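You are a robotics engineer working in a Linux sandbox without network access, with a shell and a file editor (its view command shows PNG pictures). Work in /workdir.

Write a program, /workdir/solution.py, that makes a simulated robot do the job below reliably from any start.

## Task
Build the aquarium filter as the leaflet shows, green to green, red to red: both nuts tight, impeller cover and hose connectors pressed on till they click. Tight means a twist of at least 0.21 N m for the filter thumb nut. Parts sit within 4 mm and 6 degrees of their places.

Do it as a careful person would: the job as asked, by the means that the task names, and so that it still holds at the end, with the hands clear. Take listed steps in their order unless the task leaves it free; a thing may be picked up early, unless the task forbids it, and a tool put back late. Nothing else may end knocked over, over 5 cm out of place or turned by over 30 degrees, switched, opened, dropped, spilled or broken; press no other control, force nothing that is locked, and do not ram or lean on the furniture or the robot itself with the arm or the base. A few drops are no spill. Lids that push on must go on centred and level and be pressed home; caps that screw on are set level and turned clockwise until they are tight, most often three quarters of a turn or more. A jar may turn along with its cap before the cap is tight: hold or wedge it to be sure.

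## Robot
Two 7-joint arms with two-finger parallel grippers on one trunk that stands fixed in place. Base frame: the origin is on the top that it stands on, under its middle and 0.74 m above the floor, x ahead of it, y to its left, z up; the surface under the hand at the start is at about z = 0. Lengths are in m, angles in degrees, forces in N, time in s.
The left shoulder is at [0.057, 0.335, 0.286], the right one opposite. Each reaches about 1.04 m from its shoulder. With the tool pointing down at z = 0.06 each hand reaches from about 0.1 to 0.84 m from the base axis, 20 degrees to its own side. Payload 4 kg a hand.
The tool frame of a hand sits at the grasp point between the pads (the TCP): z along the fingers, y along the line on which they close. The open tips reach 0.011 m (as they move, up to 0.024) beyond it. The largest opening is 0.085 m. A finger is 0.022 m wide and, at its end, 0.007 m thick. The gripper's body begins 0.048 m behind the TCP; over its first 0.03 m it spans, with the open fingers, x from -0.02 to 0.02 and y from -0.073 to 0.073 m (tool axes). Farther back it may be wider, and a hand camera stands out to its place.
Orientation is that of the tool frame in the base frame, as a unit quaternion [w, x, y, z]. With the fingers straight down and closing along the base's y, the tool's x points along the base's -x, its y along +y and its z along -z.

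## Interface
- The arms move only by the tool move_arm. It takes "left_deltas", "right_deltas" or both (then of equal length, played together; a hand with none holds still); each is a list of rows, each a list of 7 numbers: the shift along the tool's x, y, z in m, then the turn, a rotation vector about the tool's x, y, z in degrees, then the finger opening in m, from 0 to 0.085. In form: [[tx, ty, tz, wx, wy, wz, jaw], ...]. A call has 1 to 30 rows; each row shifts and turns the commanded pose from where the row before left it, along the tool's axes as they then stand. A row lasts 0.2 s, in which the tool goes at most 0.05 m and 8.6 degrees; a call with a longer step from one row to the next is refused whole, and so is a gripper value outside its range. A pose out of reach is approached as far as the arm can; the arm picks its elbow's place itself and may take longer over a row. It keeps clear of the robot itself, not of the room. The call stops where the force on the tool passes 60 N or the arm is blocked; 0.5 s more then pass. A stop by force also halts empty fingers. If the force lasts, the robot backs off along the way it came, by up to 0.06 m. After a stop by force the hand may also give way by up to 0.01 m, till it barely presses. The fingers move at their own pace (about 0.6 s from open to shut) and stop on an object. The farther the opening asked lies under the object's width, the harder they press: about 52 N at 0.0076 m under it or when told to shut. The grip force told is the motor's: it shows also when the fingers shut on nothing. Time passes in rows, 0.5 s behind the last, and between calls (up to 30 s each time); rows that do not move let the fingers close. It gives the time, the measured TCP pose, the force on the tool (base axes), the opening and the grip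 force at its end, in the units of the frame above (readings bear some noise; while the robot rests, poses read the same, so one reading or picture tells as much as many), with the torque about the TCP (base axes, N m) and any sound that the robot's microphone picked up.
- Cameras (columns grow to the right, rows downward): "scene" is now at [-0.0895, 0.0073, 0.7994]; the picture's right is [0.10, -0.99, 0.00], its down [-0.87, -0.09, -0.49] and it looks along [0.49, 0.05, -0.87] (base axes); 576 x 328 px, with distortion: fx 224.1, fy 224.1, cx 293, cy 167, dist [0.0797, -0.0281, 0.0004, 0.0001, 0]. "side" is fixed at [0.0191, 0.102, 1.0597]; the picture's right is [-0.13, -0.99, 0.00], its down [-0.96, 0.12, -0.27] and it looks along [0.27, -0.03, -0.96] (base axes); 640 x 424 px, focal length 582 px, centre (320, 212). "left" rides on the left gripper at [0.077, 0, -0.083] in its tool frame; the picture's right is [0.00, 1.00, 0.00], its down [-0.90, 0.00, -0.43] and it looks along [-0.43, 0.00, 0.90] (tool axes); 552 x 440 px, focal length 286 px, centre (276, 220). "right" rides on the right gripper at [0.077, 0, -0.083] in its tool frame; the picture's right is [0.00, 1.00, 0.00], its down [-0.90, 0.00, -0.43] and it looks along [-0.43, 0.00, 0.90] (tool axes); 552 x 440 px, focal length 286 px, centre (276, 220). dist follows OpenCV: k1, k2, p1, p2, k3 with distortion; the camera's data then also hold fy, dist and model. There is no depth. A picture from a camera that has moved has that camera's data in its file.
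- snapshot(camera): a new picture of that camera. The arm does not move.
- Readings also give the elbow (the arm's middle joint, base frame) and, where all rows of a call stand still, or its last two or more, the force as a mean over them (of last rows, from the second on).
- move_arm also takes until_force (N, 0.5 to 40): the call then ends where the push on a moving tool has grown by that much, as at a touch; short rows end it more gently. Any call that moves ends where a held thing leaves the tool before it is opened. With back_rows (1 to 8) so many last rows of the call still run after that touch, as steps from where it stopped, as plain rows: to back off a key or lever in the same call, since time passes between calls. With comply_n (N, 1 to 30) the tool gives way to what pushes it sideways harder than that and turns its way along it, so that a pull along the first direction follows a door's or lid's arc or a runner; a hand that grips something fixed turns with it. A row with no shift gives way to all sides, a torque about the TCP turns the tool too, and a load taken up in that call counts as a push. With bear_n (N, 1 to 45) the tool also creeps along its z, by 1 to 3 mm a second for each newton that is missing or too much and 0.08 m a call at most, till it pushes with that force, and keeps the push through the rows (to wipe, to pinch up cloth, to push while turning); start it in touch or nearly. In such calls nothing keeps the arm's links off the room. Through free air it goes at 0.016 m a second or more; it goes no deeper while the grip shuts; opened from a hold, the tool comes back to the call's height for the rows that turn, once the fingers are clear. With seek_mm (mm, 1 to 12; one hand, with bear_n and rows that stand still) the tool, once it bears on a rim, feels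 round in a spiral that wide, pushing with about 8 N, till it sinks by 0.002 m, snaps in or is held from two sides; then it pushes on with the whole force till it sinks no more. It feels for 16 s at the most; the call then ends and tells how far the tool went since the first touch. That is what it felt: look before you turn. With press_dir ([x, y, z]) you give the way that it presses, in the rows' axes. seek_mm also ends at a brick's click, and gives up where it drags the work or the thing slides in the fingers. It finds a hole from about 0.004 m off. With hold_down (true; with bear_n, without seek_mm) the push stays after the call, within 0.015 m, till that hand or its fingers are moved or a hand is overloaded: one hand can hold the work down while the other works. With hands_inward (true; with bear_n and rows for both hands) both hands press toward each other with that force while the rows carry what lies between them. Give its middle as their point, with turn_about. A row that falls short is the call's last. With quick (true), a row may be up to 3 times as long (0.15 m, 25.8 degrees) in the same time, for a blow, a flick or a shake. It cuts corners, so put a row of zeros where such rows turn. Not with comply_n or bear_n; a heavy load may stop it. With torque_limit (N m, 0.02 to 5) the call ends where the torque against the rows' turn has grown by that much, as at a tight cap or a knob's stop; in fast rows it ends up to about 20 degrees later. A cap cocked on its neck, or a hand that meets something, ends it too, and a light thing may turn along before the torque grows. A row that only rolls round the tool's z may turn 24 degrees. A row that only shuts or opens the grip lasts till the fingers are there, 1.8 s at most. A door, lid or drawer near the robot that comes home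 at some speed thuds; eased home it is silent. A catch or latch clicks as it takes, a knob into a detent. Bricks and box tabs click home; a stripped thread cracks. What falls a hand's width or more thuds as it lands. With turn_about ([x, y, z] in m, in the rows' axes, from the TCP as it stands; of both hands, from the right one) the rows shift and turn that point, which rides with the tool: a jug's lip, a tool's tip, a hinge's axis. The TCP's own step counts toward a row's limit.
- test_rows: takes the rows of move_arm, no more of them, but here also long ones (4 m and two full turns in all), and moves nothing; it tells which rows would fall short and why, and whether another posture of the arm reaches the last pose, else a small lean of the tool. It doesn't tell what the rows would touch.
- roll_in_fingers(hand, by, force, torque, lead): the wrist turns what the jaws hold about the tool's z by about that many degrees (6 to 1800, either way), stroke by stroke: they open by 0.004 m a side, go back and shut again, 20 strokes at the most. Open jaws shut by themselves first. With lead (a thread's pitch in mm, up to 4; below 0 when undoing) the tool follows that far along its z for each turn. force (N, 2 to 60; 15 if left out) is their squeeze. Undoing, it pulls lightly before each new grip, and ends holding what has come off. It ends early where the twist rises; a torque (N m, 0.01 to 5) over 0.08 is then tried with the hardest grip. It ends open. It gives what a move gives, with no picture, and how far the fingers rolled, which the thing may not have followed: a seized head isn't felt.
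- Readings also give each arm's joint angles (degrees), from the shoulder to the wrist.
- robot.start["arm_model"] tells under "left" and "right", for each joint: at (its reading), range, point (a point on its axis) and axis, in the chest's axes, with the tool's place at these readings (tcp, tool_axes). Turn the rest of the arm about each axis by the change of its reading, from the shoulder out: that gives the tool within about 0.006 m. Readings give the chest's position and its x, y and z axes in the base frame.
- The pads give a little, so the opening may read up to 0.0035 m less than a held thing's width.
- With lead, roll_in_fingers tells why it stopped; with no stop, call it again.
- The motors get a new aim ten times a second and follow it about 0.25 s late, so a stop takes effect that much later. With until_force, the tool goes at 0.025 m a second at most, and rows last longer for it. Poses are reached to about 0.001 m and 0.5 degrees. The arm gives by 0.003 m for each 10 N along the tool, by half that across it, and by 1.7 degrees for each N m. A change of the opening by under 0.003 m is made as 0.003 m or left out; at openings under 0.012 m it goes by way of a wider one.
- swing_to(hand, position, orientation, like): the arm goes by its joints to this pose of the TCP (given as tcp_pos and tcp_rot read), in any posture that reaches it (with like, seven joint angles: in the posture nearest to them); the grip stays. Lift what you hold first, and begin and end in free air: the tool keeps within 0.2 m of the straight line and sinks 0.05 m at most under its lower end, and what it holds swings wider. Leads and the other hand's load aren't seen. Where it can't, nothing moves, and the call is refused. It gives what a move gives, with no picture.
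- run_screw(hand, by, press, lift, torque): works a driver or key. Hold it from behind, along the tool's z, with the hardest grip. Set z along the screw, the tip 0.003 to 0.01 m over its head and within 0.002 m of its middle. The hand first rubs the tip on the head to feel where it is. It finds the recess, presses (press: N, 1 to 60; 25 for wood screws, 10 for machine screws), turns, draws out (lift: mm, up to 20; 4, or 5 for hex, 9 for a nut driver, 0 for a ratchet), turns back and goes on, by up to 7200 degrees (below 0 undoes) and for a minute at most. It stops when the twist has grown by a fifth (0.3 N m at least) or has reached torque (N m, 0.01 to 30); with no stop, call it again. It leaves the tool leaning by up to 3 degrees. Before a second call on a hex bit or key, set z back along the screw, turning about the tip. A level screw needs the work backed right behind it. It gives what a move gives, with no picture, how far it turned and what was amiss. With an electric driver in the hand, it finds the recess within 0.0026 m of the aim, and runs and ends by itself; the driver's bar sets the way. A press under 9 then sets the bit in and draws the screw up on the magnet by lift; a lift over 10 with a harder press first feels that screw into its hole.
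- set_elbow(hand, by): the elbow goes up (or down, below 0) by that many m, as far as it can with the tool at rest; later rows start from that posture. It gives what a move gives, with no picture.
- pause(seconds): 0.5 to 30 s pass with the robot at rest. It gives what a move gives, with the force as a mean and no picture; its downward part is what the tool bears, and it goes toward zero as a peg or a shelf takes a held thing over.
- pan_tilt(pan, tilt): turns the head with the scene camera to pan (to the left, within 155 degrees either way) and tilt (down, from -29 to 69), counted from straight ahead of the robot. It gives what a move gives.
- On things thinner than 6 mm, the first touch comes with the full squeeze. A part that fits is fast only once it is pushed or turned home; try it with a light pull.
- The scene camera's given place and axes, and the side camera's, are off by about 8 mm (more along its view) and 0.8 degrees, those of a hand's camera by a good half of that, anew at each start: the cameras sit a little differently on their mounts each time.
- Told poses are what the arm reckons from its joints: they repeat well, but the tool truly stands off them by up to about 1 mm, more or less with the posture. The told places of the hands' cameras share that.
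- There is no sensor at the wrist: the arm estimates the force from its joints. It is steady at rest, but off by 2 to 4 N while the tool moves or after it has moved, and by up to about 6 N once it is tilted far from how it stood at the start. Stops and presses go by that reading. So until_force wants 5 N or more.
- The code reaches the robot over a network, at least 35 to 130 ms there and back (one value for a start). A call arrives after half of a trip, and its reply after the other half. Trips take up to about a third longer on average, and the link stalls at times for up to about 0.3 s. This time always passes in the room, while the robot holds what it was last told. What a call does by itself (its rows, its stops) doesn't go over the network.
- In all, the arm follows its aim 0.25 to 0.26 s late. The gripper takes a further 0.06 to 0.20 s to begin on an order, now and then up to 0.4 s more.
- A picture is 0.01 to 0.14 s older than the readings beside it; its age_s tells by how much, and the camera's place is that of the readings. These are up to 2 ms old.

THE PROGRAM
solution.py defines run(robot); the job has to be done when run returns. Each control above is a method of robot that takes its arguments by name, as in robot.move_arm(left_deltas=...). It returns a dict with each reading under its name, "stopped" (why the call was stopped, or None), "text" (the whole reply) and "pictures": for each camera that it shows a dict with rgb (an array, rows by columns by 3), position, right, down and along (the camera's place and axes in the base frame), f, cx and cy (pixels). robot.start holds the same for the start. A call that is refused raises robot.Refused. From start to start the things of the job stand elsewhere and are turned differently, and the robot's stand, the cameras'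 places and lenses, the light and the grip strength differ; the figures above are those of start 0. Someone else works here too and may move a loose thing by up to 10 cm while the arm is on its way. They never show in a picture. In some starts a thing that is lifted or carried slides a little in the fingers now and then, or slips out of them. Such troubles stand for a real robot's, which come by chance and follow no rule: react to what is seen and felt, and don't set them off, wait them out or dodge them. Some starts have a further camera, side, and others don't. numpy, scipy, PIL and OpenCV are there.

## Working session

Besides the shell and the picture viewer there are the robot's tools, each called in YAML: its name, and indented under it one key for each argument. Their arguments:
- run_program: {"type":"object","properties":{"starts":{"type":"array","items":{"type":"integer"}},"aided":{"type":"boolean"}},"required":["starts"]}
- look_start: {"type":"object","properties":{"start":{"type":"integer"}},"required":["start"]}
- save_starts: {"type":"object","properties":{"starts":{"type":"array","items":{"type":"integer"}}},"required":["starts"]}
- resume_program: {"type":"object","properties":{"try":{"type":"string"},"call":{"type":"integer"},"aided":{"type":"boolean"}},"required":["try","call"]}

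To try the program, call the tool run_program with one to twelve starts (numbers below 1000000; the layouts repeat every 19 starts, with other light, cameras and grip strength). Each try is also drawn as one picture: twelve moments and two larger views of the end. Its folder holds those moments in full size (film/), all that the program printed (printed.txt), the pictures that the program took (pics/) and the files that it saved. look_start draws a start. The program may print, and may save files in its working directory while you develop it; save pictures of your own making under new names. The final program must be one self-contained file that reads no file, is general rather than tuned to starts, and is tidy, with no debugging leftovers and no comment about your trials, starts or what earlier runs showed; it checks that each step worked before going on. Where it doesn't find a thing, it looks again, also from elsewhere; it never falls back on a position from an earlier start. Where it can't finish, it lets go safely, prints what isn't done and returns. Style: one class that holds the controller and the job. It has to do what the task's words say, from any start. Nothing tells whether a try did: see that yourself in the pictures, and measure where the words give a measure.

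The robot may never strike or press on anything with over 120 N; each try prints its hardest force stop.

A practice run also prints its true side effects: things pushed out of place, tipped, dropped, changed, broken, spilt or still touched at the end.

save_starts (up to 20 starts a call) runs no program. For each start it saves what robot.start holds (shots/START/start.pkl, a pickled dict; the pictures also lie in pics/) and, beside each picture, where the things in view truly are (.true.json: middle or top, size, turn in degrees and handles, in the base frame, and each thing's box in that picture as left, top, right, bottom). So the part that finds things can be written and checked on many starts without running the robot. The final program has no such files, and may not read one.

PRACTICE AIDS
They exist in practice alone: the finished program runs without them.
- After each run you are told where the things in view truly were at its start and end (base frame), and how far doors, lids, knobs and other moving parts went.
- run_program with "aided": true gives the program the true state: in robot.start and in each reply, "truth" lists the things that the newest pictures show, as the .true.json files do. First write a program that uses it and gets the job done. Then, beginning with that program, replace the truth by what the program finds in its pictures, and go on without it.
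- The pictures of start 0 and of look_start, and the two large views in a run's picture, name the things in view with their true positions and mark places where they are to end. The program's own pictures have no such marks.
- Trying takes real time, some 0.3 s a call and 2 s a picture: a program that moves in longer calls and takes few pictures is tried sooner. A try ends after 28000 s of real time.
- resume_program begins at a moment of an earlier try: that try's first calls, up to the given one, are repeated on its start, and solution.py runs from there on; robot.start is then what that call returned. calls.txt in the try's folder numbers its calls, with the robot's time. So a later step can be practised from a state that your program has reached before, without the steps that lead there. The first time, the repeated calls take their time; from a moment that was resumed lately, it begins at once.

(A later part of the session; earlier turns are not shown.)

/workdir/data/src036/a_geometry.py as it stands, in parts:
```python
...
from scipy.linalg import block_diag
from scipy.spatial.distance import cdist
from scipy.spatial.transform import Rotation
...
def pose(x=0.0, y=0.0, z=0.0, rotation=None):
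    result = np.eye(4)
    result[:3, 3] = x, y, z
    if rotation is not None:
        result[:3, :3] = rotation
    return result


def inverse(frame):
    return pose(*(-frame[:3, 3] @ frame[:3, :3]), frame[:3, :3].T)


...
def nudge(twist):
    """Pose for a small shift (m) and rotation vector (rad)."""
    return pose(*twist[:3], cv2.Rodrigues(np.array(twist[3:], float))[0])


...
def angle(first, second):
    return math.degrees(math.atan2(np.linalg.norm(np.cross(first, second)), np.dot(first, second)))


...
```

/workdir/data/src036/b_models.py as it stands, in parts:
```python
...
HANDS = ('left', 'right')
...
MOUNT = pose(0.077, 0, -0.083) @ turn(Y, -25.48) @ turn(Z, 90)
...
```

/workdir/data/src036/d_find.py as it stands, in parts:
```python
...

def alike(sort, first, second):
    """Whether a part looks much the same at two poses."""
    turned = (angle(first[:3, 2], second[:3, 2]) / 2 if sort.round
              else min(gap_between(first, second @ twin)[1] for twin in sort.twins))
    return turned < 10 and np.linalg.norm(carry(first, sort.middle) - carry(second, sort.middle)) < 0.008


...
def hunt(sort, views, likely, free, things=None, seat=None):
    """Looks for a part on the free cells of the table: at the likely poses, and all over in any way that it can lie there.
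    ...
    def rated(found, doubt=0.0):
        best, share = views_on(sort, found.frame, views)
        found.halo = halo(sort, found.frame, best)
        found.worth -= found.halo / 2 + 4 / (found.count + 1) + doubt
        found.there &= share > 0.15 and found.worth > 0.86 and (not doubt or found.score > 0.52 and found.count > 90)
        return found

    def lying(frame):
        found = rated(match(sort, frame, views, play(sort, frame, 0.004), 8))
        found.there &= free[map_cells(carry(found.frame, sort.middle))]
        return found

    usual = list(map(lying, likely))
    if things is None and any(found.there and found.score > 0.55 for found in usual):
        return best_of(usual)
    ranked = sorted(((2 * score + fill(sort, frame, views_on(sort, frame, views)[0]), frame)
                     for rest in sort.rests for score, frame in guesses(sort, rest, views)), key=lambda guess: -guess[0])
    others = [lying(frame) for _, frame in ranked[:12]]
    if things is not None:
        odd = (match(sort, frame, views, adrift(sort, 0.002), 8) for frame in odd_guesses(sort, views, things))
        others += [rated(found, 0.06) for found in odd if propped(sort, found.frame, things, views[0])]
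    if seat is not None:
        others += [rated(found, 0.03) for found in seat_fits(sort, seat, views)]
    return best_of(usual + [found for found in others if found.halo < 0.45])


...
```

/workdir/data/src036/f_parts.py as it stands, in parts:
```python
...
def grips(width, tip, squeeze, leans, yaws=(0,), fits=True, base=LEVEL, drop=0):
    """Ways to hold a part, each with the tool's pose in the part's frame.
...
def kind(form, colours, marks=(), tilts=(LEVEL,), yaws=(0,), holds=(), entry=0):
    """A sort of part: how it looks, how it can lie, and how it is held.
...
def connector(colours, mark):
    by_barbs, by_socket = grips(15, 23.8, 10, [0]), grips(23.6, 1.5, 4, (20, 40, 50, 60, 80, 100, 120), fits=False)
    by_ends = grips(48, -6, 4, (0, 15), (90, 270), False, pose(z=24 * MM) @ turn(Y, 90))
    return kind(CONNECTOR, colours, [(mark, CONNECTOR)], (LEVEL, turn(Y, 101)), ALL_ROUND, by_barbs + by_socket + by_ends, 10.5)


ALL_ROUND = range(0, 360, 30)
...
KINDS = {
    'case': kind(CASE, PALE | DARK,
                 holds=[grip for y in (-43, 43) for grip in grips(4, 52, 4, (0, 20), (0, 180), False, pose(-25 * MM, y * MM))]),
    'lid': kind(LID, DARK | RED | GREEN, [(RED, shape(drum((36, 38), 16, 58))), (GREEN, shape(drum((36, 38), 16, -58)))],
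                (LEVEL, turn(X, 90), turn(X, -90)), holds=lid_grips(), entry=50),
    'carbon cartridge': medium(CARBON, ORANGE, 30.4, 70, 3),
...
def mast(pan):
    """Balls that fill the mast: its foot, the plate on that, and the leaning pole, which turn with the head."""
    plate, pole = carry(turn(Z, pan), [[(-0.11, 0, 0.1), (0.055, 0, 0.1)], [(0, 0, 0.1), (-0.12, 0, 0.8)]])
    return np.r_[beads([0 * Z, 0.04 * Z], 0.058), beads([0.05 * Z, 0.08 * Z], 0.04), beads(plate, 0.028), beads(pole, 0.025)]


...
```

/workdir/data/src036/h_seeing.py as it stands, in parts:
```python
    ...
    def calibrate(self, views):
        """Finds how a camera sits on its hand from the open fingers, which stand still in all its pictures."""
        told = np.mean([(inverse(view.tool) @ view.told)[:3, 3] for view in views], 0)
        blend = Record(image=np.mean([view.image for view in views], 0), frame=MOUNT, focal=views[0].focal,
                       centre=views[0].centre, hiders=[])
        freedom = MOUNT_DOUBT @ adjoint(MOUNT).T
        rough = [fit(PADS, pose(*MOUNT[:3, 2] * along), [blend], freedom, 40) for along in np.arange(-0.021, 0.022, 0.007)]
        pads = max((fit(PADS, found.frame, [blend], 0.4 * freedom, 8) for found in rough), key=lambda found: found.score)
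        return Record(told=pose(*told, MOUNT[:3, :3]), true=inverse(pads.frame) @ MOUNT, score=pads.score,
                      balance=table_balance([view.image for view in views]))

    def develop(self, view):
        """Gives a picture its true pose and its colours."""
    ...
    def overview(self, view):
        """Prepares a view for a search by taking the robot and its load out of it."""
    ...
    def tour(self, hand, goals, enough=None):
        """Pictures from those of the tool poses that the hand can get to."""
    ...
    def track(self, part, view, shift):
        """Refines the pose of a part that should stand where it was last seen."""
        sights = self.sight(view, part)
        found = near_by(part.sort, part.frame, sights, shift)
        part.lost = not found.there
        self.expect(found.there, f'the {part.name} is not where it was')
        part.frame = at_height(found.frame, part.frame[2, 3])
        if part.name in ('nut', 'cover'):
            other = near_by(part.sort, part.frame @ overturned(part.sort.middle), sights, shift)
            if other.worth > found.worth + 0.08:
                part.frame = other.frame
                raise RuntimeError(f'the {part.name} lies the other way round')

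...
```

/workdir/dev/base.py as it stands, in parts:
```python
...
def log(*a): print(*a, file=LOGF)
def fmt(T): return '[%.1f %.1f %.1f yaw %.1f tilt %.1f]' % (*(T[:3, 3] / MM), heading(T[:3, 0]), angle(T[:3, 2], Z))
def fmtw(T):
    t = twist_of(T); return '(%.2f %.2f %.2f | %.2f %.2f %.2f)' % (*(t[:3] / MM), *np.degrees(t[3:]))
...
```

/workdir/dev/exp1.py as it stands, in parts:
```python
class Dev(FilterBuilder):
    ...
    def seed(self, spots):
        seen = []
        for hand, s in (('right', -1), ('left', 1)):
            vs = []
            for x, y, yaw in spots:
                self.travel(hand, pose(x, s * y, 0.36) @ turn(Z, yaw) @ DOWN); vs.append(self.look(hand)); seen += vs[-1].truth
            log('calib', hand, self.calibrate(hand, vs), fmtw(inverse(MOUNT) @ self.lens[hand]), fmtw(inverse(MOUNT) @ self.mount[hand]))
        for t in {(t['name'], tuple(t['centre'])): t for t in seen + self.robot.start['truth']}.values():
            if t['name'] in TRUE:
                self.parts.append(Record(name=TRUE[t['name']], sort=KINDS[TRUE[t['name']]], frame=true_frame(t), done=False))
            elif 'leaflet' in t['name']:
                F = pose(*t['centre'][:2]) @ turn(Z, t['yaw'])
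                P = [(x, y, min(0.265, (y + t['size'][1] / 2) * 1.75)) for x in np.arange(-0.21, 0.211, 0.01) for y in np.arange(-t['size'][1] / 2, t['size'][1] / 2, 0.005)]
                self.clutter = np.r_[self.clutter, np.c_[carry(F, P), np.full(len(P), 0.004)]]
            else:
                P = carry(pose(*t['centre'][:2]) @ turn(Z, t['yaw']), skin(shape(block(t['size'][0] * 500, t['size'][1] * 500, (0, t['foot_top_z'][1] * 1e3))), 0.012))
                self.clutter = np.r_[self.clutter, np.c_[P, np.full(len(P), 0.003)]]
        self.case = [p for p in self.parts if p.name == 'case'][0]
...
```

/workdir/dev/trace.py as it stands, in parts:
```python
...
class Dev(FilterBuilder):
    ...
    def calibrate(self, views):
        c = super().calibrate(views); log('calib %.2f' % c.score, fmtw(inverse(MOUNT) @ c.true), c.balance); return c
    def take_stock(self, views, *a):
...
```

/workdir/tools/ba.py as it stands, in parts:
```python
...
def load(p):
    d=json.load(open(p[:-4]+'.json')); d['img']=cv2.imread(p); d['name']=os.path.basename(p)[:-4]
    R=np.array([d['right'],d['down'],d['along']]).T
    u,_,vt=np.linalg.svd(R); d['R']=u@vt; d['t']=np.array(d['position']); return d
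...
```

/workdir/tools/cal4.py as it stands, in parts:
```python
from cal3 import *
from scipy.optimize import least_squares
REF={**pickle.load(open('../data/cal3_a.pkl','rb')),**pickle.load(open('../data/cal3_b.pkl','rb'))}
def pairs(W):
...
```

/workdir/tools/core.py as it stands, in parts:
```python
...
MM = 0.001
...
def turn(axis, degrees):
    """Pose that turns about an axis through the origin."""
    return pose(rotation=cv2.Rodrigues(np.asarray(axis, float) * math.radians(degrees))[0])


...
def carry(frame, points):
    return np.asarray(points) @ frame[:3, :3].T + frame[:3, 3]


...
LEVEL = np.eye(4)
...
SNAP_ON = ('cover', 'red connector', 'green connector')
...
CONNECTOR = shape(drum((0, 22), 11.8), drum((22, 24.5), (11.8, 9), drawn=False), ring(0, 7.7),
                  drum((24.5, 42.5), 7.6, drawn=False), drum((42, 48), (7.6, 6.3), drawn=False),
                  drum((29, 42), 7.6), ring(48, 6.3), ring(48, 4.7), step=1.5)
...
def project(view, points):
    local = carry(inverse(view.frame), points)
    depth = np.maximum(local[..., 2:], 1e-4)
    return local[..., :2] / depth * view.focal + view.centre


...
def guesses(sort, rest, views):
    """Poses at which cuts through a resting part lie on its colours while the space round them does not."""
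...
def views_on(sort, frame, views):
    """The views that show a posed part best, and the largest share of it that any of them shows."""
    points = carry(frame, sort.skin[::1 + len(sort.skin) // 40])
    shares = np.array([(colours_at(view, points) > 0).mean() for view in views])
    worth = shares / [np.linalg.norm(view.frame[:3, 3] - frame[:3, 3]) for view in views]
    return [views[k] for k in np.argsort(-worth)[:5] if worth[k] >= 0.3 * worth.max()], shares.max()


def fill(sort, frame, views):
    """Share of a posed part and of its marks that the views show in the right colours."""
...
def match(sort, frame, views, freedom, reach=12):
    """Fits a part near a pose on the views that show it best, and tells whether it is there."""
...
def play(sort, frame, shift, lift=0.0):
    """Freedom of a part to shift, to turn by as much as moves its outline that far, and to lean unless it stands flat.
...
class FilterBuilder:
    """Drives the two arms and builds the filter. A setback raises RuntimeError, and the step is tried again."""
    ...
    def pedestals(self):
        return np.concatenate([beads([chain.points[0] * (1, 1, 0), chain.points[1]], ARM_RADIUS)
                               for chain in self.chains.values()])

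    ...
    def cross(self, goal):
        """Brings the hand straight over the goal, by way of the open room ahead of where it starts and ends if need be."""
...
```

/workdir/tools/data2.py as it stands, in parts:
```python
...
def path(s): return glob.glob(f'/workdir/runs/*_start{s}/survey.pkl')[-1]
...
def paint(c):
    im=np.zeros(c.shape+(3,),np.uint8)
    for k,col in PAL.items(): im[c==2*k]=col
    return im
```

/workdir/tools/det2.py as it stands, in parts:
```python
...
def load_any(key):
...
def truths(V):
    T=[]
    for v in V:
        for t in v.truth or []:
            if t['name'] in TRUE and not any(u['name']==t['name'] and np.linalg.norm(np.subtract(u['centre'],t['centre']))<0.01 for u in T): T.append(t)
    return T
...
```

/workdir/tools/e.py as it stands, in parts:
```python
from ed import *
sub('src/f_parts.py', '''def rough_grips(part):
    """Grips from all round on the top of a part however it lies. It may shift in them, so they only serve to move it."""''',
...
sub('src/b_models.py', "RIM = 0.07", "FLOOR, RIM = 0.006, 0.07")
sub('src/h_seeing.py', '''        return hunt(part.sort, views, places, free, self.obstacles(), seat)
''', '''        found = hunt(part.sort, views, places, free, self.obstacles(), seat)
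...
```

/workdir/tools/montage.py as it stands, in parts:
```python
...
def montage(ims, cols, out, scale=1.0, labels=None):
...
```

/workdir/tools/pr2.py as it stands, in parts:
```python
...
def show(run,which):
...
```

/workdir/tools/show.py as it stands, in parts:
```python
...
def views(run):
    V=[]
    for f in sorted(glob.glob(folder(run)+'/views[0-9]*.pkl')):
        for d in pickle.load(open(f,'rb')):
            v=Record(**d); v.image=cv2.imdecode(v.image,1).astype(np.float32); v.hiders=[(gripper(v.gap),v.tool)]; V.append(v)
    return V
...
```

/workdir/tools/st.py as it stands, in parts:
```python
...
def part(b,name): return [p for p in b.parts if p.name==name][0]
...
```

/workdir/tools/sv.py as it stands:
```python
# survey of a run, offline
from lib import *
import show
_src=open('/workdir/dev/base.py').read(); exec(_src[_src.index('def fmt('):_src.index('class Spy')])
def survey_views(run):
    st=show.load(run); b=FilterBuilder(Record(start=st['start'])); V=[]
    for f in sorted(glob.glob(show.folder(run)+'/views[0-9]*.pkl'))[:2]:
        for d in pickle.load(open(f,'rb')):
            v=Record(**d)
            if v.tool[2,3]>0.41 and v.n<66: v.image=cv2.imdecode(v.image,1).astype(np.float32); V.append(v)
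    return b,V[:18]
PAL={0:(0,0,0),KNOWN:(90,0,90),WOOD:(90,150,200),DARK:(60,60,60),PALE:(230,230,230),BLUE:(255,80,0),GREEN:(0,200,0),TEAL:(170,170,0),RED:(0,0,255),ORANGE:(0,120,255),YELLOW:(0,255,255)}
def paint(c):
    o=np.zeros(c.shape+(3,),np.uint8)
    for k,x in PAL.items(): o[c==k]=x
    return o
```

```bash
cd /workdir && cat >> src/c_fit.py <<'E'


def shared_features(views):
    """For each feature that two views show, their told poses and their rays to it. What rides with the camera is left out."""
    found, shared = [], []
    for view in views:
        points, looks = cv2.SIFT_create().detectAndCompute(np.uint8(view.image), None)
        if len(points) > 1:
            found.append((view.told, np.c_[cv2.KeyPoint_convert(points) - view.centre - 0.25, [view.focal] * len(points)], looks))
    for (told, rays, looks), (other_told, other_rays, other_looks) in itertools.combinations(found, 2):
        for best, second in cv2.BFMatcher().knnMatch(looks, other_looks, 2):
            ray, other_ray = rays[best.queryIdx], other_rays[best.trainIdx]
            if best.distance < 0.75 * second.distance and angle(ray, other_ray) > 1:
                shared.append(((told, other_told), (ray, other_ray)))
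    return shared


def trued(mount, told, views):
    """Turns a camera's mount about the TCP till the rays of its views to the same features meet."""
    shared = shared_features(views)
    if len(shared) < 100:
        return mount
    frames, rays = map(np.array, zip(*shared))

    def turned(degrees):
        return nudge(np.r_[0, 0, 0, np.radians(degrees)]) @ mount

    def misses(degrees):
        eyes = frames @ inverse(told) @ turned(degrees)
        sights = np.einsum('nkij,nkj->nki', eyes[..., :3, :3], rays)
        normals = np.cross(np.diff(eyes[..., :3, 3], axis=1), sights)
        return np.r_[(normals[:, 0] * sights[:, 1]).sum(1) / np.linalg.norm(normals, axis=(1, 2)), degrees]

    return turned(least_squares(misses, np.zeros(3), loss='cauchy', f_scale=0.7).x)
E
python3 - <<'E'
import sys; sys.path.insert(0,'tools'); import ed
ed.sub('src/a_geometry.py','from scipy.spatial.distance','from scipy.optimize import least_squares\nfrom scipy.spatial.distance')
ed.sub('src/h_seeing.py','''        """Finds how a camera sits on its hand from the open fingers, which stand still in all its pictures."""
        told = np.mean([(inverse(view.tool) @ view.told)[:3, 3] for view in views], 0)
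''','''        """Finds how a camera sits on its hand: by the open fingers, which stand still in its pictures, and by the room."""
        told = pose(*np.mean([(inverse(view.tool) @ view.told)[:3, 3] for view in views], 0), MOUNT[:3, :3])
''')
ed.sub('src/h_seeing.py','''        return Record(told=pose(*told, MOUNT[:3, :3]), true=inverse(pads.frame) @ MOUNT, score=pads.score,
''','''        return Record(told=told, true=trued(inverse(pads.frame) @ MOUNT, told, views),
''')
ed.sub('dev/trace.py',"log('calib %.2f' % c.score,","log('calib',")
E
grep -n "def angle" -A4 src/a_geometry.py; grep -n "CONNECTOR" -A2 src/b_models.py; cat tools/lib.py | head -20; cat > tools/t.py <<'E'
from det2 import *
for key in sys.argv[1:]:
    b,V=load_any(key)
    for h in HANDS:
        W=[v for v in V if v.hand==h]; t0=time.process_time(); c=b.calibrate(W); old=show.load(key)['cameras'][h]
        print(key,h,len(shared_features(W)),fmtw(inverse(old.true)@c.true),'%.1f'%(time.process_time()-t0))
E
cd tools; OMP_NUM_THREADS=1 python3 t.py 037_start1026 034_start171 032_start184
```

```text
79:def angle(first, second):
80-    return math.degrees(math.atan2(np.linalg.norm(np.cross(first, second)), np.dot(first, second)))
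81-
82-
83-# ---------------------------------------------------------------- shapes (sizes in mm)
57:CONNECTOR = shape(drum((0, 22), 11.8), drum((22, 24.5), (11.8, 9), drawn=False), ring(0, 7.7),
58-                  drum((24.5, 42.5), 7.6, drawn=False), drum((42, 48), (7.6, 6.3), drawn=False),
59-                  drum((29, 42), 7.6), ring(48, 6.3), ring(48, 4.7), step=1.5)
import glob,os,sys,pickle,json
sys.path.insert(0,'/workdir/tools')
from montage import montage
SRC=''.join(open(f).read() for f in sorted(glob.glob('/workdir/src/[a-y]_*.py')))
if open('/workdir/tools/core.py').read()!=SRC: open('/workdir/tools/core.%d'%os.getpid(),'w').write(SRC); os.rename('/workdir/tools/core.%d'%os.getpid(),'/workdir/tools/core.py')
from core import *
import core
def draw(view,items,scale=2,crop=None,gain=1.3,hiders=True):
    im=np.clip(view.image[...,::-1],0,255)/255.; im=(255*im**(1/gain)).astype(np.uint8)
    pts=[]
    for form,frame in items:
        p=probe(form,frame,view,view.hiders if hiders else [],2)
        if p is not None: pts.append((p.pixels,(p.weight*(np.abs(p.offset)<0.8)).max(1)))
    x0,y0,x1,y1=0,0,im.shape[1],im.shape[0]
    if crop and pts:
        a=np.concatenate([p for p,_ in pts]); c=(a.min(0)+a.max(0))/2; h=max(a.max(0)-a.min(0))/2+12
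        x0,y0=c-h; scale=crop/(2*h); size=(crop,crop)
    else: size=(int(x1*scale),int(y1*scale))
    im=cv2.warpAffine(im,np.array([[scale,0,-x0*scale],[0,scale,-y0*scale]]),size,flags=cv2.INTER_CUBIC)
    for p,w in pts:
037_start1026 left 928 (-1.06 -0.88 0.26 | -0.44 0.42 -0.38) 1.7
037_start1026 right 1280 (-0.33 -0.09 0.03 | -0.05 0.13 -0.15) 1.4
034_start171 left 1324 (1.02 0.21 -0.05 | 0.11 -0.46 0.30) 2.0
034_start171 right 1210 (0.43 -0.06 0.02 | -0.03 -0.20 0.10) 1.5
032_start184 left 598 (0.46 -0.11 0.04 | -0.06 -0.20 0.08) 1.2
032_start184 right 1365 (0.49 0.74 -0.21 | 0.38 -0.21 0.16) 1.7
```

```bash
cd /workdir && python3 - <<'E'
import sys; sys.path.insert(0,'tools'); import ed
ed.sub('src/f_parts.py','''    by_barbs, by_socket = grips(15, 23.8, 10, [0]), grips(23.6, 1.5, 4, (20, 40, 50, 60, 80, 100, 120), fits=False)
    by_ends = grips(48, -6, 4, (0, 15), (90, 270), False, pose(z=24 * MM) @ turn(Y, 90))
    return kind(CONNECTOR, colours, [(mark, CONNECTOR)], (LEVEL, turn(Y, 101)), ALL_ROUND, by_barbs + by_socket + by_ends, 10.5)
''','''    by_barbs, by_socket = grips(15, 23.8, 10, [0]), grips(23.6, 1.5, 4, (20, 40, 50, 60, 80, 100, 120, 140), fits=False)
    by_ends = grips(48, -6, 4, (0, 15), (90, 270), False, pose(z=24 * MM) @ turn(Y, 90))
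    return kind(CONNECTOR, colours, [(mark, CONNECTOR)], [turn(Y, tilt) for tilt in (0, 101, 180)], ALL_ROUND,
                by_barbs + by_socket + by_ends, 10.5)
''')
ed.sub('src/h_seeing.py',"if part.name in ('nut', 'cover'):","if part.name in (*SNAP_ON, 'nut'):")
ed.sub('src/d_find.py','''        found.there &= share > 0.15 and found.worth > 0.86 and (not doubt or found.score > 0.52 and found.count > 90)
''','''        found.there &= share > 0.15 and found.worth > 0.86 and (not doubt or found.score > 0.52 and found.count > 90)
        found.there &= not any(form is sort.form and alike(sort, found.frame, known, 0.015) for form, known in views[0].hiders)
''')
ed.sub('src/d_find.py','''def alike(sort, first, second):''','''def alike(sort, first, second, shift=0.008):''')
ed.sub('src/d_find.py','''carry(second, sort.middle)) < 0.008''','''carry(second, sort.middle)) < shift''')
E
cat > tools/fin.py <<'E'
# views from the pics of a final-build run
from sv import *
def fviews(run,ns=None,gap=0.0852):
    V=[]
    for f in sorted(glob.glob(f'/workdir/runs/{run}/pics/*_[lr]*t.png'),key=lambda f:int(os.path.basename(f).split('_')[0])):
        n,h=os.path.basename(f)[:-4].split('_'); n=int(n)
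        if n==0 or ns is not None and n not in ns: continue
        j=json.load(open(f[:-3]+'json')); told=pose(*j['position'],Rotation.from_matrix(np.transpose([j['right'],j['down'],j['along']])).as_matrix())
        V.append(Record(n=n,hand=h,image=cv2.imread(f)[...,::-1].astype(np.float32),told=told,focal=j['f'],centre=np.array([j['cx'],j['cy']])-.5,tool=told@inverse(MOUNT),gap=gap,body=np.zeros((1,4)),notes=[]))
        if ns is None and len(V)==18: break
    return V
def fbuilder(run):
    b=FilterBuilder(Record(start=show.load('037_start1026')['start'])); V=fviews(run); b.tour=lambda hand,goals:[v for v in V if v.hand==hand]
    for v in V: v.body=np.concatenate([b.mast(),b.pedestals()])
    return b,V
E
cat > tools/t.py <<'E'
from fin import *
run='036_start1023'; b,V=fbuilder(run)
for h in HANDS: b.cameras[h]=b.calibrate(b.tour(h,0))
W=[b.overview(b.develop(v)) for v in fviews(run,[529,532,535,538])]
f=hunt(KINDS['red connector'],W,[],b.table); print(f and (fmt(f.frame),f.score,f.worth))
E
cd tools; export OMP_NUM_THREADS=1; python3 t.py;  A=$(ls ../runs | grep -E "^0(37|30|32|26|21)"); B=$(ls ../runs | grep -E "^0(31|34|27|22|29)"); (python3 det2.py $A > /tmp/a.txt 2>&1 &  python3 det2.py $B > /tmp/b.txt 2>&1; wait); cat /tmp/a.txt /tmp/b.txt | wc -l; grep -hE '!!!|LOST|Error' /tmp/a.txt /tmp/b.txt
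```

```text
('[424.4 -307.8 48.0 yaw 90.0 tilt 179.5]', np.float64(0.8663812899824272), np.float64(1.265386681522354))
Still running in the background as job /tmp/bash_jobs.1000/3cc2b1d14a51 (pid 15094).
```

```bash
cat /tmp/bash_jobs.1000/3cc2b1d14a51/stdout; grep 1026 /tmp/a.txt; cat /tmp/a.txt /tmp/b.txt | python3 -c "
import sys,re,numpy as np,collections
D=collections.defaultdict(list)
for l in sys.stdin:
    for n,s,e in re.findall(r'(\w+) (\d\.\d+)/(-?\d+)',l): D[n].append((float(s),int(e)))
for n,v in D.items(): v=np.array(v); print(n,np.quantile(v[:,0],[0,.1,.5]).round(2),np.quantile(v[:,1],[.5,.9,1]))
"
```

```text
('[424.4 -307.8 48.0 yaw 90.0 tilt 179.5]', np.float64(0.8663812899824272), np.float64(1.265386681522354))
71
start106  cas 0.80/1 lid 0.85/1 car 0.83/0 blu 0.88/1 bla 0.83/1 sta 0.71/1 gri 0.87/1 gri 0.81/1 cov 0.82/1 nut 0.85/1 nut 0.85/1 imp 0.77/1 red 0.82/1 green:LOST 39s
start153  cas 0.80/1 lid 0.76/1 car 0.79/1 blu 0.89/2 bla 0.88/2 sta 0.78/2 gri 0.91/1 gri 0.88/2 cov 0.83/1 nut 0.83/2 nut 0.79/1 imp 0.77/1 red 0.79/1 green:LOST 42s
start163  cas 0.80/2 lid 0.79/1 car 0.82/1 blu 0.92/1 bla 0.88/1 sta 0.73/1 gri 0.86/1 gri 0.88/1 cov 0.81/2 nut 0.82/1 nut 0.81/1 imp 0.79/1 red 0.77/1 green:LOST 38s
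start96  cas 0.77/1 lid 0.73/1 car 0.74/1 blu 0.86/1 bla 0.79/1 sta 0.71/1 gri 0.85/1 gri 0.84/2 cov 0.84/1 nut 0.80/1 nut 0.76/1 imp 0.73/1 red 0.75/2 green:LOST 40s
start1026  cas 0.72/1 lid 0.72/1 car 0.62/1 blu 0.75/1 bla 0.67/1 sta 0.67/1 gri 0.77/1 gri 0.74/0 cov 0.76/1 nut 0.84/1 nut 0.83/1 imp 0.63/1 red 0.85/1 gre 0.80/1 39s
cas [0.59 0.71 0.78] [1. 2. 3.]
lid [0.59 0.69 0.8 ] [1. 2. 2.]
car [0.61 0.71 0.78] [1. 1. 2.]
blu [0.75 0.79 0.84] [1. 2. 2.]
bla [0.67 0.75 0.83] [1. 2. 3.]
sta [0.64 0.69 0.73] [1. 2. 2.]
gri [0.73 0.78 0.86] [1. 2. 3.]
cov [0.64 0.74 0.83] [1. 2. 3.]
nut [0.71 0.77 0.83] [1. 2. 2.]
imp [0.6  0.67 0.75] [1. 2. 2.]
red [0.66 0.73 0.8 ] [1. 2. 2.]
gre [0.52 0.62 0.78] [1. 2. 5.]
```

```bash
cd /workdir && for r in 021_start106 030_start153 030_start163 022_start96; do echo $r; grep -E "^stock" runs/$r/log.txt | head -3 | grep -oE "^stock [0-9]+s|green connector[^;]*;" | tr '\n' ' '; echo; done; grep -hE "gre 0.5" /tmp/a.txt /tmp/b.txt | awk '{print $1,$(NF-1)}' | tr '\n' ' '; cat > tools/t.py <<'E'
from det2 import *
ims=[];lab=[]
for key in ('030_start153','030_start163'):
    b,V=load_any(key); t=[t for t in truths(V) if 'green' in t['name']][0]; print(t['centre'])
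    for h in HANDS: b.cameras[h]=b.calibrate([v for v in V if v.hand==h])
    for v in V:
        b.overview(b.develop(v)); q=project(v,np.array([t['centre']]))[0]
        if (q>-10).all() and (q<[562,450]).all():
            M=np.float32([[2,0,100-2*q[0]],[0,2,100-2*q[1]]]); ims.append(np.vstack([cv2.warpAffine(np.uint8(v.image[...,::-1]),M,(200,200)),cv2.warpAffine(paint(v.colours),M,(200,200))])); lab.append(key[-3:]+' #%d'%v.n)
montage(ims,7,'/workdir/view/a.png',1,lab)
E
cd tools; OMP_NUM_THREADS=1 python3 t.py
```

```text
021_start106
stock 36s green connector [116.7 -387.8 15.8 yaw 151.5 tilt 101.2]; stock 4s stock 4s 
030_start153
stock 37s green connector [38.1 -130.7 15.8 yaw 128.3 tilt 101.4] ERR -0.1 2.1 0.0 tilt 101/101; 
030_start163
stock 36s green connector LOST; stock 4s green connector [118.3 -385.0 15.8 yaw 151.3 tilt 101.2] ERR -0.1 1.7 0.1 tilt 101/101; stock 10s 
022_start96
stock 32s green connector [39.2 -135.9 15.8 yaw 130.7 tilt 101.0]; stock 4s stock 5s 
start168 0.56/1 start100 0.56/5 start121 0.59/1 start167 0.52/2 [0.053, -0.151, 0.011]
[0.139, -0.398, 0.011]
```

View /workdir/view/a.png

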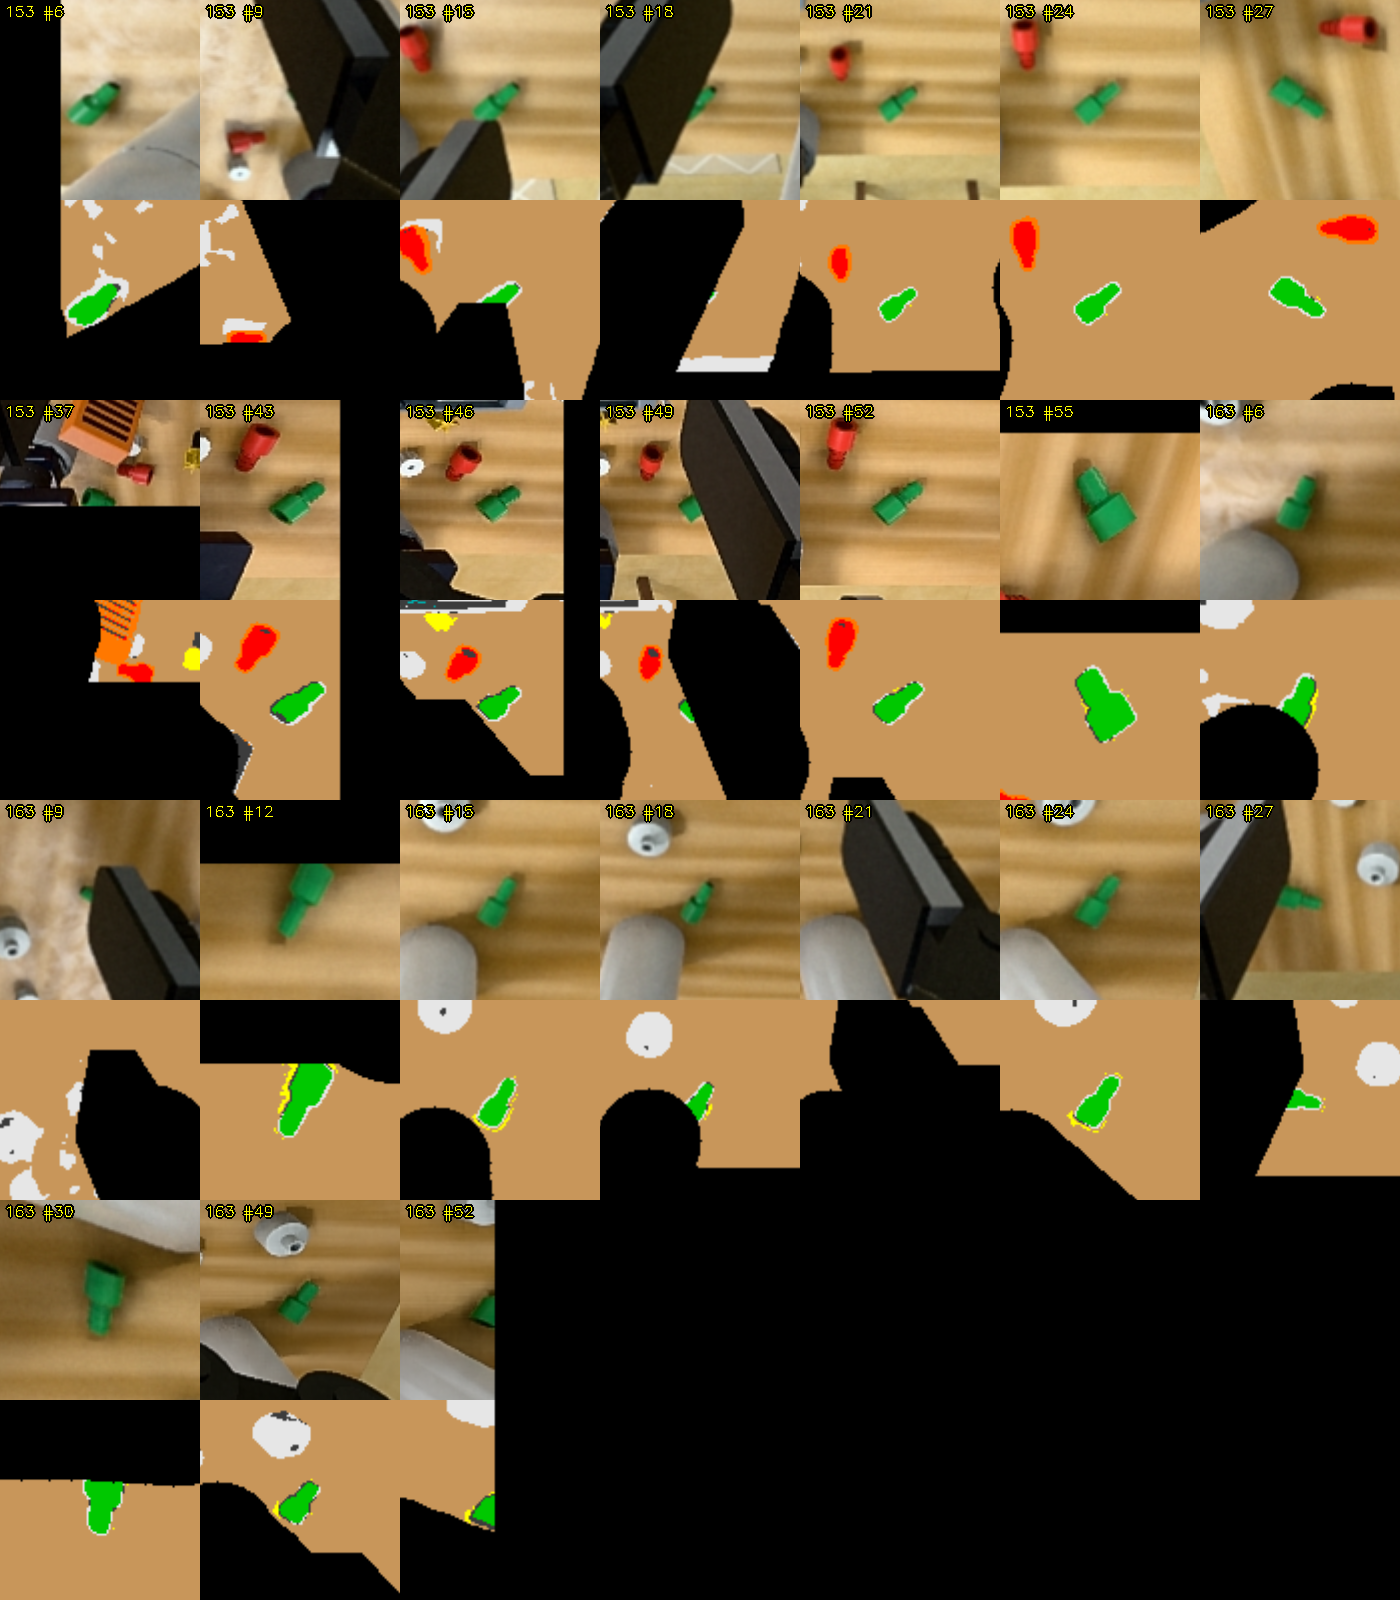

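```bash
cd /workdir && cat > tools/t.py <<'E'
from det2 import *
for key in ('030_start153','030_start163','022_start100'):
    b,V=load_any(key); t=[t for t in truths(V) if 'green' in t['name']][0]; print(t['centre'],t['yaw'])
    for h in HANDS: b.cameras[h]=b.calibrate([v for v in V if v.hand==h])
    for v in V: b.overview(b.develop(v))
    sort=KINDS['green connector']
    R=sorted(((2*s+fill(sort,f,views_on(sort,f,V)[0]),s,f) for rest in sort.rests for s,f in guesses(sort,rest,V)),key=lambda g:-g[0])
    for r,s,f in R[:12]:
        m=match(sort,f,V,play(sort,f,0.004),8); print('  %.2f %.2f'%(r,s),(carry(f,sort.middle)/MM).round(),fmt(f)[-22:],'->',(carry(m.frame,sort.middle)/MM).round(),'%.2f %.2f n%d'%(m.score,m.fill,m.count),[v.n for v in views_on(sort,f,V)[0]])
E
cd tools; OMP_NUM_THREADS=1 python3 t.py
```

```text
[0.053, -0.151, 0.011] -51.0
  1.86 0.46 [432.  28.  24.]  yaw -90.0 tilt 180.0] -> [435.  32.  24.] 0.53 0.91 n157 [27, 55, 49, 21, 58]
  1.82 0.54 [  44. -144.   11.]  yaw -20.0 tilt 101.0] -> [  41. -141.   11.] 0.44 0.72 n165 [24, 55, 27, 52, 21]
  1.69 0.43 [436.  28.  24.] 0.0 yaw 90.0 tilt 0.0] -> [433.  28.  24.] 0.45 0.84 n151 [27, 55, 49, 21, 58]
  1.59 0.54 [  44. -144.   11.]  yaw 160.0 tilt 101.0] -> [  50. -153.   11.] 0.48 0.68 n142 [24, 55, 27, 52, 21]
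  1.33 0.37 [436.  16.  11.] 8 yaw 90.0 tilt 101.0] -> [430.  16.  12.] 0.34 0.62 n160 [27, 55, 49, 21, 58]
  1.32 0.37 [436.  32.  11.]  yaw -90.0 tilt 101.0] -> [435.  41.  11.] 0.36 0.60 n165 [55, 27, 49, 21, 58]
  1.20 0.39 [564. -44.  24.]  0.0 yaw 0.0 tilt 0.0] -> [564. -43.  24.] 0.38 0.42 n160 [21, 49, 55, 27, 30]
  1.18 0.33 [560. -44.  24.]  yaw -90.0 tilt 180.0] -> [551. -46.  24.] 0.36 0.24 n167 [21, 49, 55, 27, 30]
  1.14 0.37 [436.  32.  11.] 8 yaw 90.0 tilt 101.0] -> [432.  43.  11.] 0.27 0.30 n156 [27, 55, 49, 21, 58]
  1.07 0.27 [  36. -148.   24.] .0 yaw 140.0 tilt 0.0] -> [  40. -144.   24.] 0.41 0.65 n158 [24, 55, 27, 52, 21]
  1.06 0.37 [436.  16.  11.]  yaw -90.0 tilt 101.0] -> [430.  16.  11.] 0.27 0.34 n171 [55, 27, 21, 49, 30]
  0.82 0.28 [  32. -144.   24.] 0 yaw 90.0 tilt 180.0] -> [  31. -151.   24.] 0.25 0.14 n169 [24, 55, 27, 52, 21]
[0.139, -0.398, 0.011] -29.0
  1.90 0.47 [ 380. -164.   24.] 0 yaw -0.0 tilt 180.0] -> [ 384. -163.   24.] 0.46 0.95 n174 [24, 55, 30, 15, 27]
  1.78 0.56 [ 128. -392.   11.] 8 yaw -0.0 tilt 101.0] -> [ 123. -393.   11.] 0.36 0.69 n172 [15, 24, 12, 6, 30]
  1.73 0.41 [ 384. -168.   24.]  0.0 yaw 0.0 tilt 0.0] -> [ 377. -166.   24.] 0.36 0.87 n171 [24, 15, 30, 55, 27]
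  1.65 0.56 [ 128. -392.   11.]  yaw 180.0 tilt 101.0] -> [ 125. -390.   11.] 0.32 0.51 n125 [15, 24, 49, 6, 12]
  1.62 0.47 [ 380. -176.   11.] 8 yaw 90.0 tilt 101.0] -> [ 385. -174.   12.] 0.34 0.66 n169 [24, 30, 15, 27, 21]
  1.58 0.46 [ 380. -160.   11.]  yaw -90.0 tilt 101.0] -> [ 379. -160.   12.] 0.31 0.66 n172 [24, 15, 30, 21, 27]
  1.40 0.46 [ 380. -160.   11.] 8 yaw 90.0 tilt 101.0] -> [ 374. -155.   11.] 0.21 0.33 n183 [24, 30, 27, 15, 52]
  1.39 0.47 [ 380. -176.   11.]  yaw -90.0 tilt 101.0] -> [ 381. -184.   11.] 0.20 0.30 n171 [24, 15, 30, 21, 27]
  1.37 0.32 [ 128. -396.   24.] .0 yaw -40.0 tilt 0.0] -> [ 128. -391.   24.] 0.39 0.81 n141 [15, 24, 12, 49, 6]
  1.18 0.33 [ 128. -396.   24.] yaw -110.0 tilt 180.0] -> [ 132. -393.   24.] 0.26 0.62 n164 [15, 24, 12, 49, 30]
  1.05 0.36 [ 508. -116.   24.]  0.0 yaw 0.0 tilt 0.0] -> [ 501. -108.   24.] 0.35 0.20 n155 [21, 55, 27, 49, 30]
  0.90 0.24 [ 504. -116.   24.]  yaw -90.0 tilt 180.0] -> [ 507. -115.   24.] 0.44 0.49 n163 [21, 55, 27, 49, 30]
[0.064, -0.232, 0.011] -13.0
  1.97 0.58 [  52. -232.   11.] 8 yaw 10.0 tilt 101.0] -> [  46. -231.   12.] 0.46 0.76 n143 [24, 15, 27, 52, 21]
  1.83 0.45 [352. -76.  24.] 0 yaw -0.0 tilt 180.0] -> [355. -74.  24.] 0.49 0.95 n167 [55, 24, 27, 52, 30]
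  1.73 0.58 [  52. -232.   11.] yaw -170.0 tilt 101.0] -> [  63. -236.   11.] 0.56 0.75 n126 [24, 15, 27, 52, 21]
  1.67 0.39 [348. -76.  24.] .0 yaw -90.0 tilt 0.0] -> [350. -75.  24.] 0.45 0.91 n167 [55, 24, 27, 52, 30]
  1.57 0.42 [352. -84.  11.] 8 yaw 90.0 tilt 101.0] -> [356. -89.  12.] 0.35 0.67 n187 [55, 24, 27, 52, 30]
  1.54 0.41 [352. -64.  11.]  yaw -90.0 tilt 101.0] -> [355. -64.  12.] 0.38 0.70 n176 [55, 24, 27, 30, 52]
  1.52 0.42 [  72. -236.   24.]  yaw -90.0 tilt 180.0] -> [  64. -236.   24.] 0.45 0.63 n141 [24, 15, 21, 18, 27]
  1.41 0.35 [  68. -236.   24.] .0 yaw -90.0 tilt 0.0] -> [  71. -240.   24.] 0.48 0.57 n131 [24, 15, 21, 18, 27]
  1.29 0.42 [352. -84.  11.]  yaw -90.0 tilt 101.0] -> [347. -90.  12.] 0.29 0.35 n176 [55, 24, 30, 27, 52]
  1.25 0.41 [352. -64.  11.] 8 yaw 90.0 tilt 101.0] -> [358. -61.  11.] 0.19 0.37 n190 [55, 24, 27, 52, 30]
  1.06 0.25 [  44. -236.   24.] 0.0 yaw 90.0 tilt 0.0] -> [  50. -235.   24.] 0.38 0.64 n137 [24, 15, 27, 52, 21]
  0.88 0.30 [ 460. -120.   24.] .0 yaw 180.0 tilt 0.0] -> [ 456. -120.   24.] 0.38 0.22 n171 [55, 21, 27, 15, 49]
```

```bash
cd /workdir && python3 - <<'E'
import sys; sys.path.insert(0,'tools'); import ed
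ed.sub('src/d_find.py','others = [lying(frame) for _, frame in ranked[:12]]','others = [lying(match(sort, frame, views, play(sort, frame, 0.007)).frame) for _, frame in ranked[:12]]')
E
cd tools; export OMP_NUM_THREADS=1; (python3 det2.py 021_start106 030_start153 030_start168 027_start121 & python3 det2.py 030_start163 022_start96 022_start100 031_start167; wait)
```

```text
start163  cas 0.80/2 lid 0.79/1 car 0.82/1 blu 0.92/1 bla 0.88/1 sta 0.73/1 gri 0.86/1 gri 0.88/1 cov 0.81/2 nut 0.83/1 nut 0.81/1 imp 0.79/1 red 0.78/1 gre 0.74/1 46s
start106  cas 0.80/1 lid 0.85/1 car 0.82/0 blu 0.88/1 bla 0.83/1 sta 0.74/0 gri 0.87/1 gri 0.81/1 cov 0.82/1 nut 0.85/1 nut 0.85/1 imp 0.77/1 red 0.82/1 gre 0.79/1 46s
start153  cas 0.80/1 lid 0.76/1 car 0.79/1 blu 0.91/2 bla 0.89/2 sta 0.78/2 gri 0.91/1 gri 0.87/2 cov 0.84/1 nut 0.83/2 nut 0.79/1 imp 0.77/1 red 0.79/1 gre 0.80/1 47s
start96  cas 0.77/1 lid 0.73/1 car 0.74/1 blu 0.86/1 bla 0.79/1 sta 0.71/1 gri 0.86/1 gri 0.84/2 cov 0.84/1 nut 0.79/1 nut 0.76/1 imp 0.73/1 red 0.75/2 gre 0.77/1 47s
start168  cas 0.68/1 lid 0.67/1 car 0.67/1 blu 0.78/2 bla 0.75/1 sta 0.68/1 gri 0.77/1 gri 0.77/0 cov 0.66/1 nut 0.71/1 nut 0.71/1 imp 0.67/1 red 0.73/1 gre 0.56/1 46s
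start100  cas 0.78/0 lid 0.82/1 car 0.77/0 blu 0.86/1 bla 0.81/1 sta 0.71/1 gri 0.85/1 gri 0.87/1 cov 0.86/1 nut 0.89/1 nut 0.87/1 imp 0.75/1 red 0.84/1 gre 0.88/1 46s
start121  cas 0.63/3 lid 0.59/1 car 0.72/1 blu 0.84/1 bla 0.85/2 sta 0.71/1 gri 0.89/1 gri 0.83/0 cov 0.72/3 nut 0.76/1 nut 0.75/2 imp 0.73/2 red 0.66/1 gre 0.60/1 45s
start167  cas 0.75/1 lid 0.73/1 car 0.76/1 blu 0.84/1 bla 0.84/1 sta 0.73/1 gri 0.88/1 gri 0.83/1 cov 0.78/1 nut 0.81/1 nut 0.78/1 imp 0.76/1 red 0.73/1 gre 0.72/1 45s
```

```bash
cd /workdir/tools; export OMP_NUM_THREADS=1; A=$(ls ../runs | grep -E "^0(37|30|32|26|21|35)"); B=$(ls ../runs | grep -E "^0(31|34|27|22|29|28)"); (TAG=c python3 cal3.py $A > /tmp/c.txt &  TAG=d python3 cal3.py $B > /tmp/d.txt; wait); cat /tmp/c.txt /tmp/d.txt | tr -d '()' | awk '{x=$13+8.7*$18; y=$14-8.7*$17; e=sqrt(x^2+y^2+($15/2)^2+($19*4)^2); printf "%.1f %s\n", e, $0}' | sort -rn | awk 'NR<=12 || NR%20==0'; grep start121 /tmp/d.txt
```

```text
Traceback (most recent call last):
  File "/workdir/tools/cal3.py", line 28, in <module>
    print(key,h[0],'pads %.2f'%c.score,fmtw(inverse(MOUNT)@c.true),'err',fmtw(nudge(r[0])),'%.2f n%d'%r[1:],flush=True)
                               ^^^^^^^
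AttributeError: 'types.SimpleNamespace' object has no attribute 'score'
Traceback (most recent call last):
  File "/workdir/tools/cal3.py", line 28, in <module>
    print(key,h[0],'pads %.2f'%c.score,fmtw(inverse(MOUNT)@c.true),'err',fmtw(nudge(r[0])),'%.2f n%d'%r[1:],flush=True)
                               ^^^^^^^
AttributeError: 'types.SimpleNamespace' object has no attribute 'score'
```

```bash
cd /workdir/tools; sed -i "s/'pads %.2f'%c.score/'pads 0'/" cal3.py; export OMP_NUM_THREADS=1; A=$(ls ../runs | grep -E "^0(37|30|32|26|21|35)"); B=$(ls ../runs | grep -E "^0(31|34|27|22|29|28)"); (TAG=c python3 cal3.py $A > /tmp/c.txt &  TAG=d python3 cal3.py $B > /tmp/d.txt; wait); cat /tmp/c.txt /tmp/d.txt | tr -d '()' | awk '{x=$13+8.7*$18; y=$14-8.7*$17; e=sqrt(x^2+y^2+($15/2)^2+($19*4)^2); printf "%.1f %s\n", e, $0}' | sort -rn | awk 'NR<=12 || NR%20==0'; grep start121 /tmp/d.txt
```

```text
2.1 027_start121 l pads 0 -1.18 -2.48 3.46 | 0.34 0.01 0.21 err 1.96 -1.00 -0.04 | -0.23 -0.17 0.44 0.56 n5702
1.9 028_start136 r pads 0 0.33 -1.06 -1.20 | -0.14 -0.04 0.07 err 0.22 0.22 2.01 | 0.18 -0.02 0.22 0.58 n4844
1.9 027_start122 l pads 0 0.78 -4.80 -1.95 | 0.17 -0.06 0.66 err -0.77 0.22 2.29 | 0.09 0.09 -0.34 0.64 n4055
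1.7 030_start160 l pads 0 5.18 -2.82 -9.03 | 0.33 -0.18 0.29 err -1.44 2.05 1.68 | 0.33 0.20 -0.29 0.63 n3966
1.7 030_start156 l pads 0 1.27 1.18 4.51 | 0.17 -0.22 0.42 err -1.63 -1.02 2.51 | -0.15 0.14 -0.24 0.54 n4617
1.6 032_start185 l pads 0 1.39 0.05 -2.74 | -0.42 -0.26 0.75 err -0.13 3.94 0.53 | 0.56 0.01 -0.32 0.64 n5073
1.6 030_start152 r pads 0 0.67 0.90 6.45 | 0.40 -0.64 0.16 err 0.86 -0.11 2.62 | 0.10 -0.09 -0.04 0.71 n4757
1.6 027_start123 r pads 0 -0.98 0.23 8.48 | -0.19 0.34 -0.29 err 1.32 0.58 1.70 | 0.14 -0.06 0.24 0.62 n6302
1.6 027_start120 l pads 0 -1.84 1.27 3.65 | -0.19 -0.01 -0.06 err 0.25 2.28 -0.28 | 0.37 -0.05 -0.31 0.65 n5564
1.5 031_start170 l pads 0 -0.13 3.68 -4.31 | 0.16 -0.30 0.38 err -0.42 0.56 2.25 | 0.16 0.06 -0.15 0.75 n4586
1.5 030_start155 r pads 0 0.04 -1.61 -5.06 | 0.01 0.27 0.13 err -0.17 -1.06 2.59 | -0.05 0.04 -0.11 0.74 n4834
1.5 029_start140 l pads 0 2.30 -1.37 -10.63 | 0.23 -0.01 -0.51 err -0.92 1.17 1.76 | 0.23 0.11 -0.21 0.65 n5405
1.3 031_start162 l pads 0 4.25 -2.90 7.22 | -0.04 0.22 -0.10 err 1.09 -0.30 -0.97 | -0.08 -0.12 0.29 0.61 n5518
1.1 021_start108 l pads 0 -2.53 0.84 5.07 | 0.06 -0.64 -0.32 err 1.04 -0.83 -0.80 | -0.09 -0.09 0.24 0.75 n2937
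0.9 027_start128 l pads 0 0.47 5.07 13.07 | -0.36 -0.10 0.27 err 0.72 0.76 1.31 | 0.15 -0.06 -0.01 0.72 n5270
0.8 021_start103 r pads 0 0.33 3.78 -7.89 | 0.10 0.48 -0.22 err -0.60 -0.44 1.42 | -0.03 0.07 0.06 0.72 n6429
0.6 032_start192 r pads 0 -2.32 0.37 -1.94 | -0.32 -0.49 -0.21 err -0.50 0.36 0.93 | 0.08 0.08 -0.03 0.73 n5567
0.5 031_start159 r pads 0 -0.04 -2.27 8.10 | -0.27 0.21 -0.34 err 0.62 -0.08 0.80 | 0.03 -0.06 0.00 0.77 n6095
0.4 029_start143 l pads 0 -2.19 -5.88 -3.40 | -0.12 -0.23 0.41 err -0.22 -0.11 0.69 | 0.01 0.03 -0.04 0.75 n5392
027_start121 l pads 0 (-1.18 -2.48 3.46 | 0.34 0.01 0.21) err (1.96 -1.00 -0.04 | -0.23 -0.17 0.44) 0.56 n5702
027_start121 r pads 0 (-2.50 -0.64 4.00 | 0.30 0.06 0.28) err (0.34 0.41 -0.52 | 0.10 -0.03 0.14) 0.57 n5919
```

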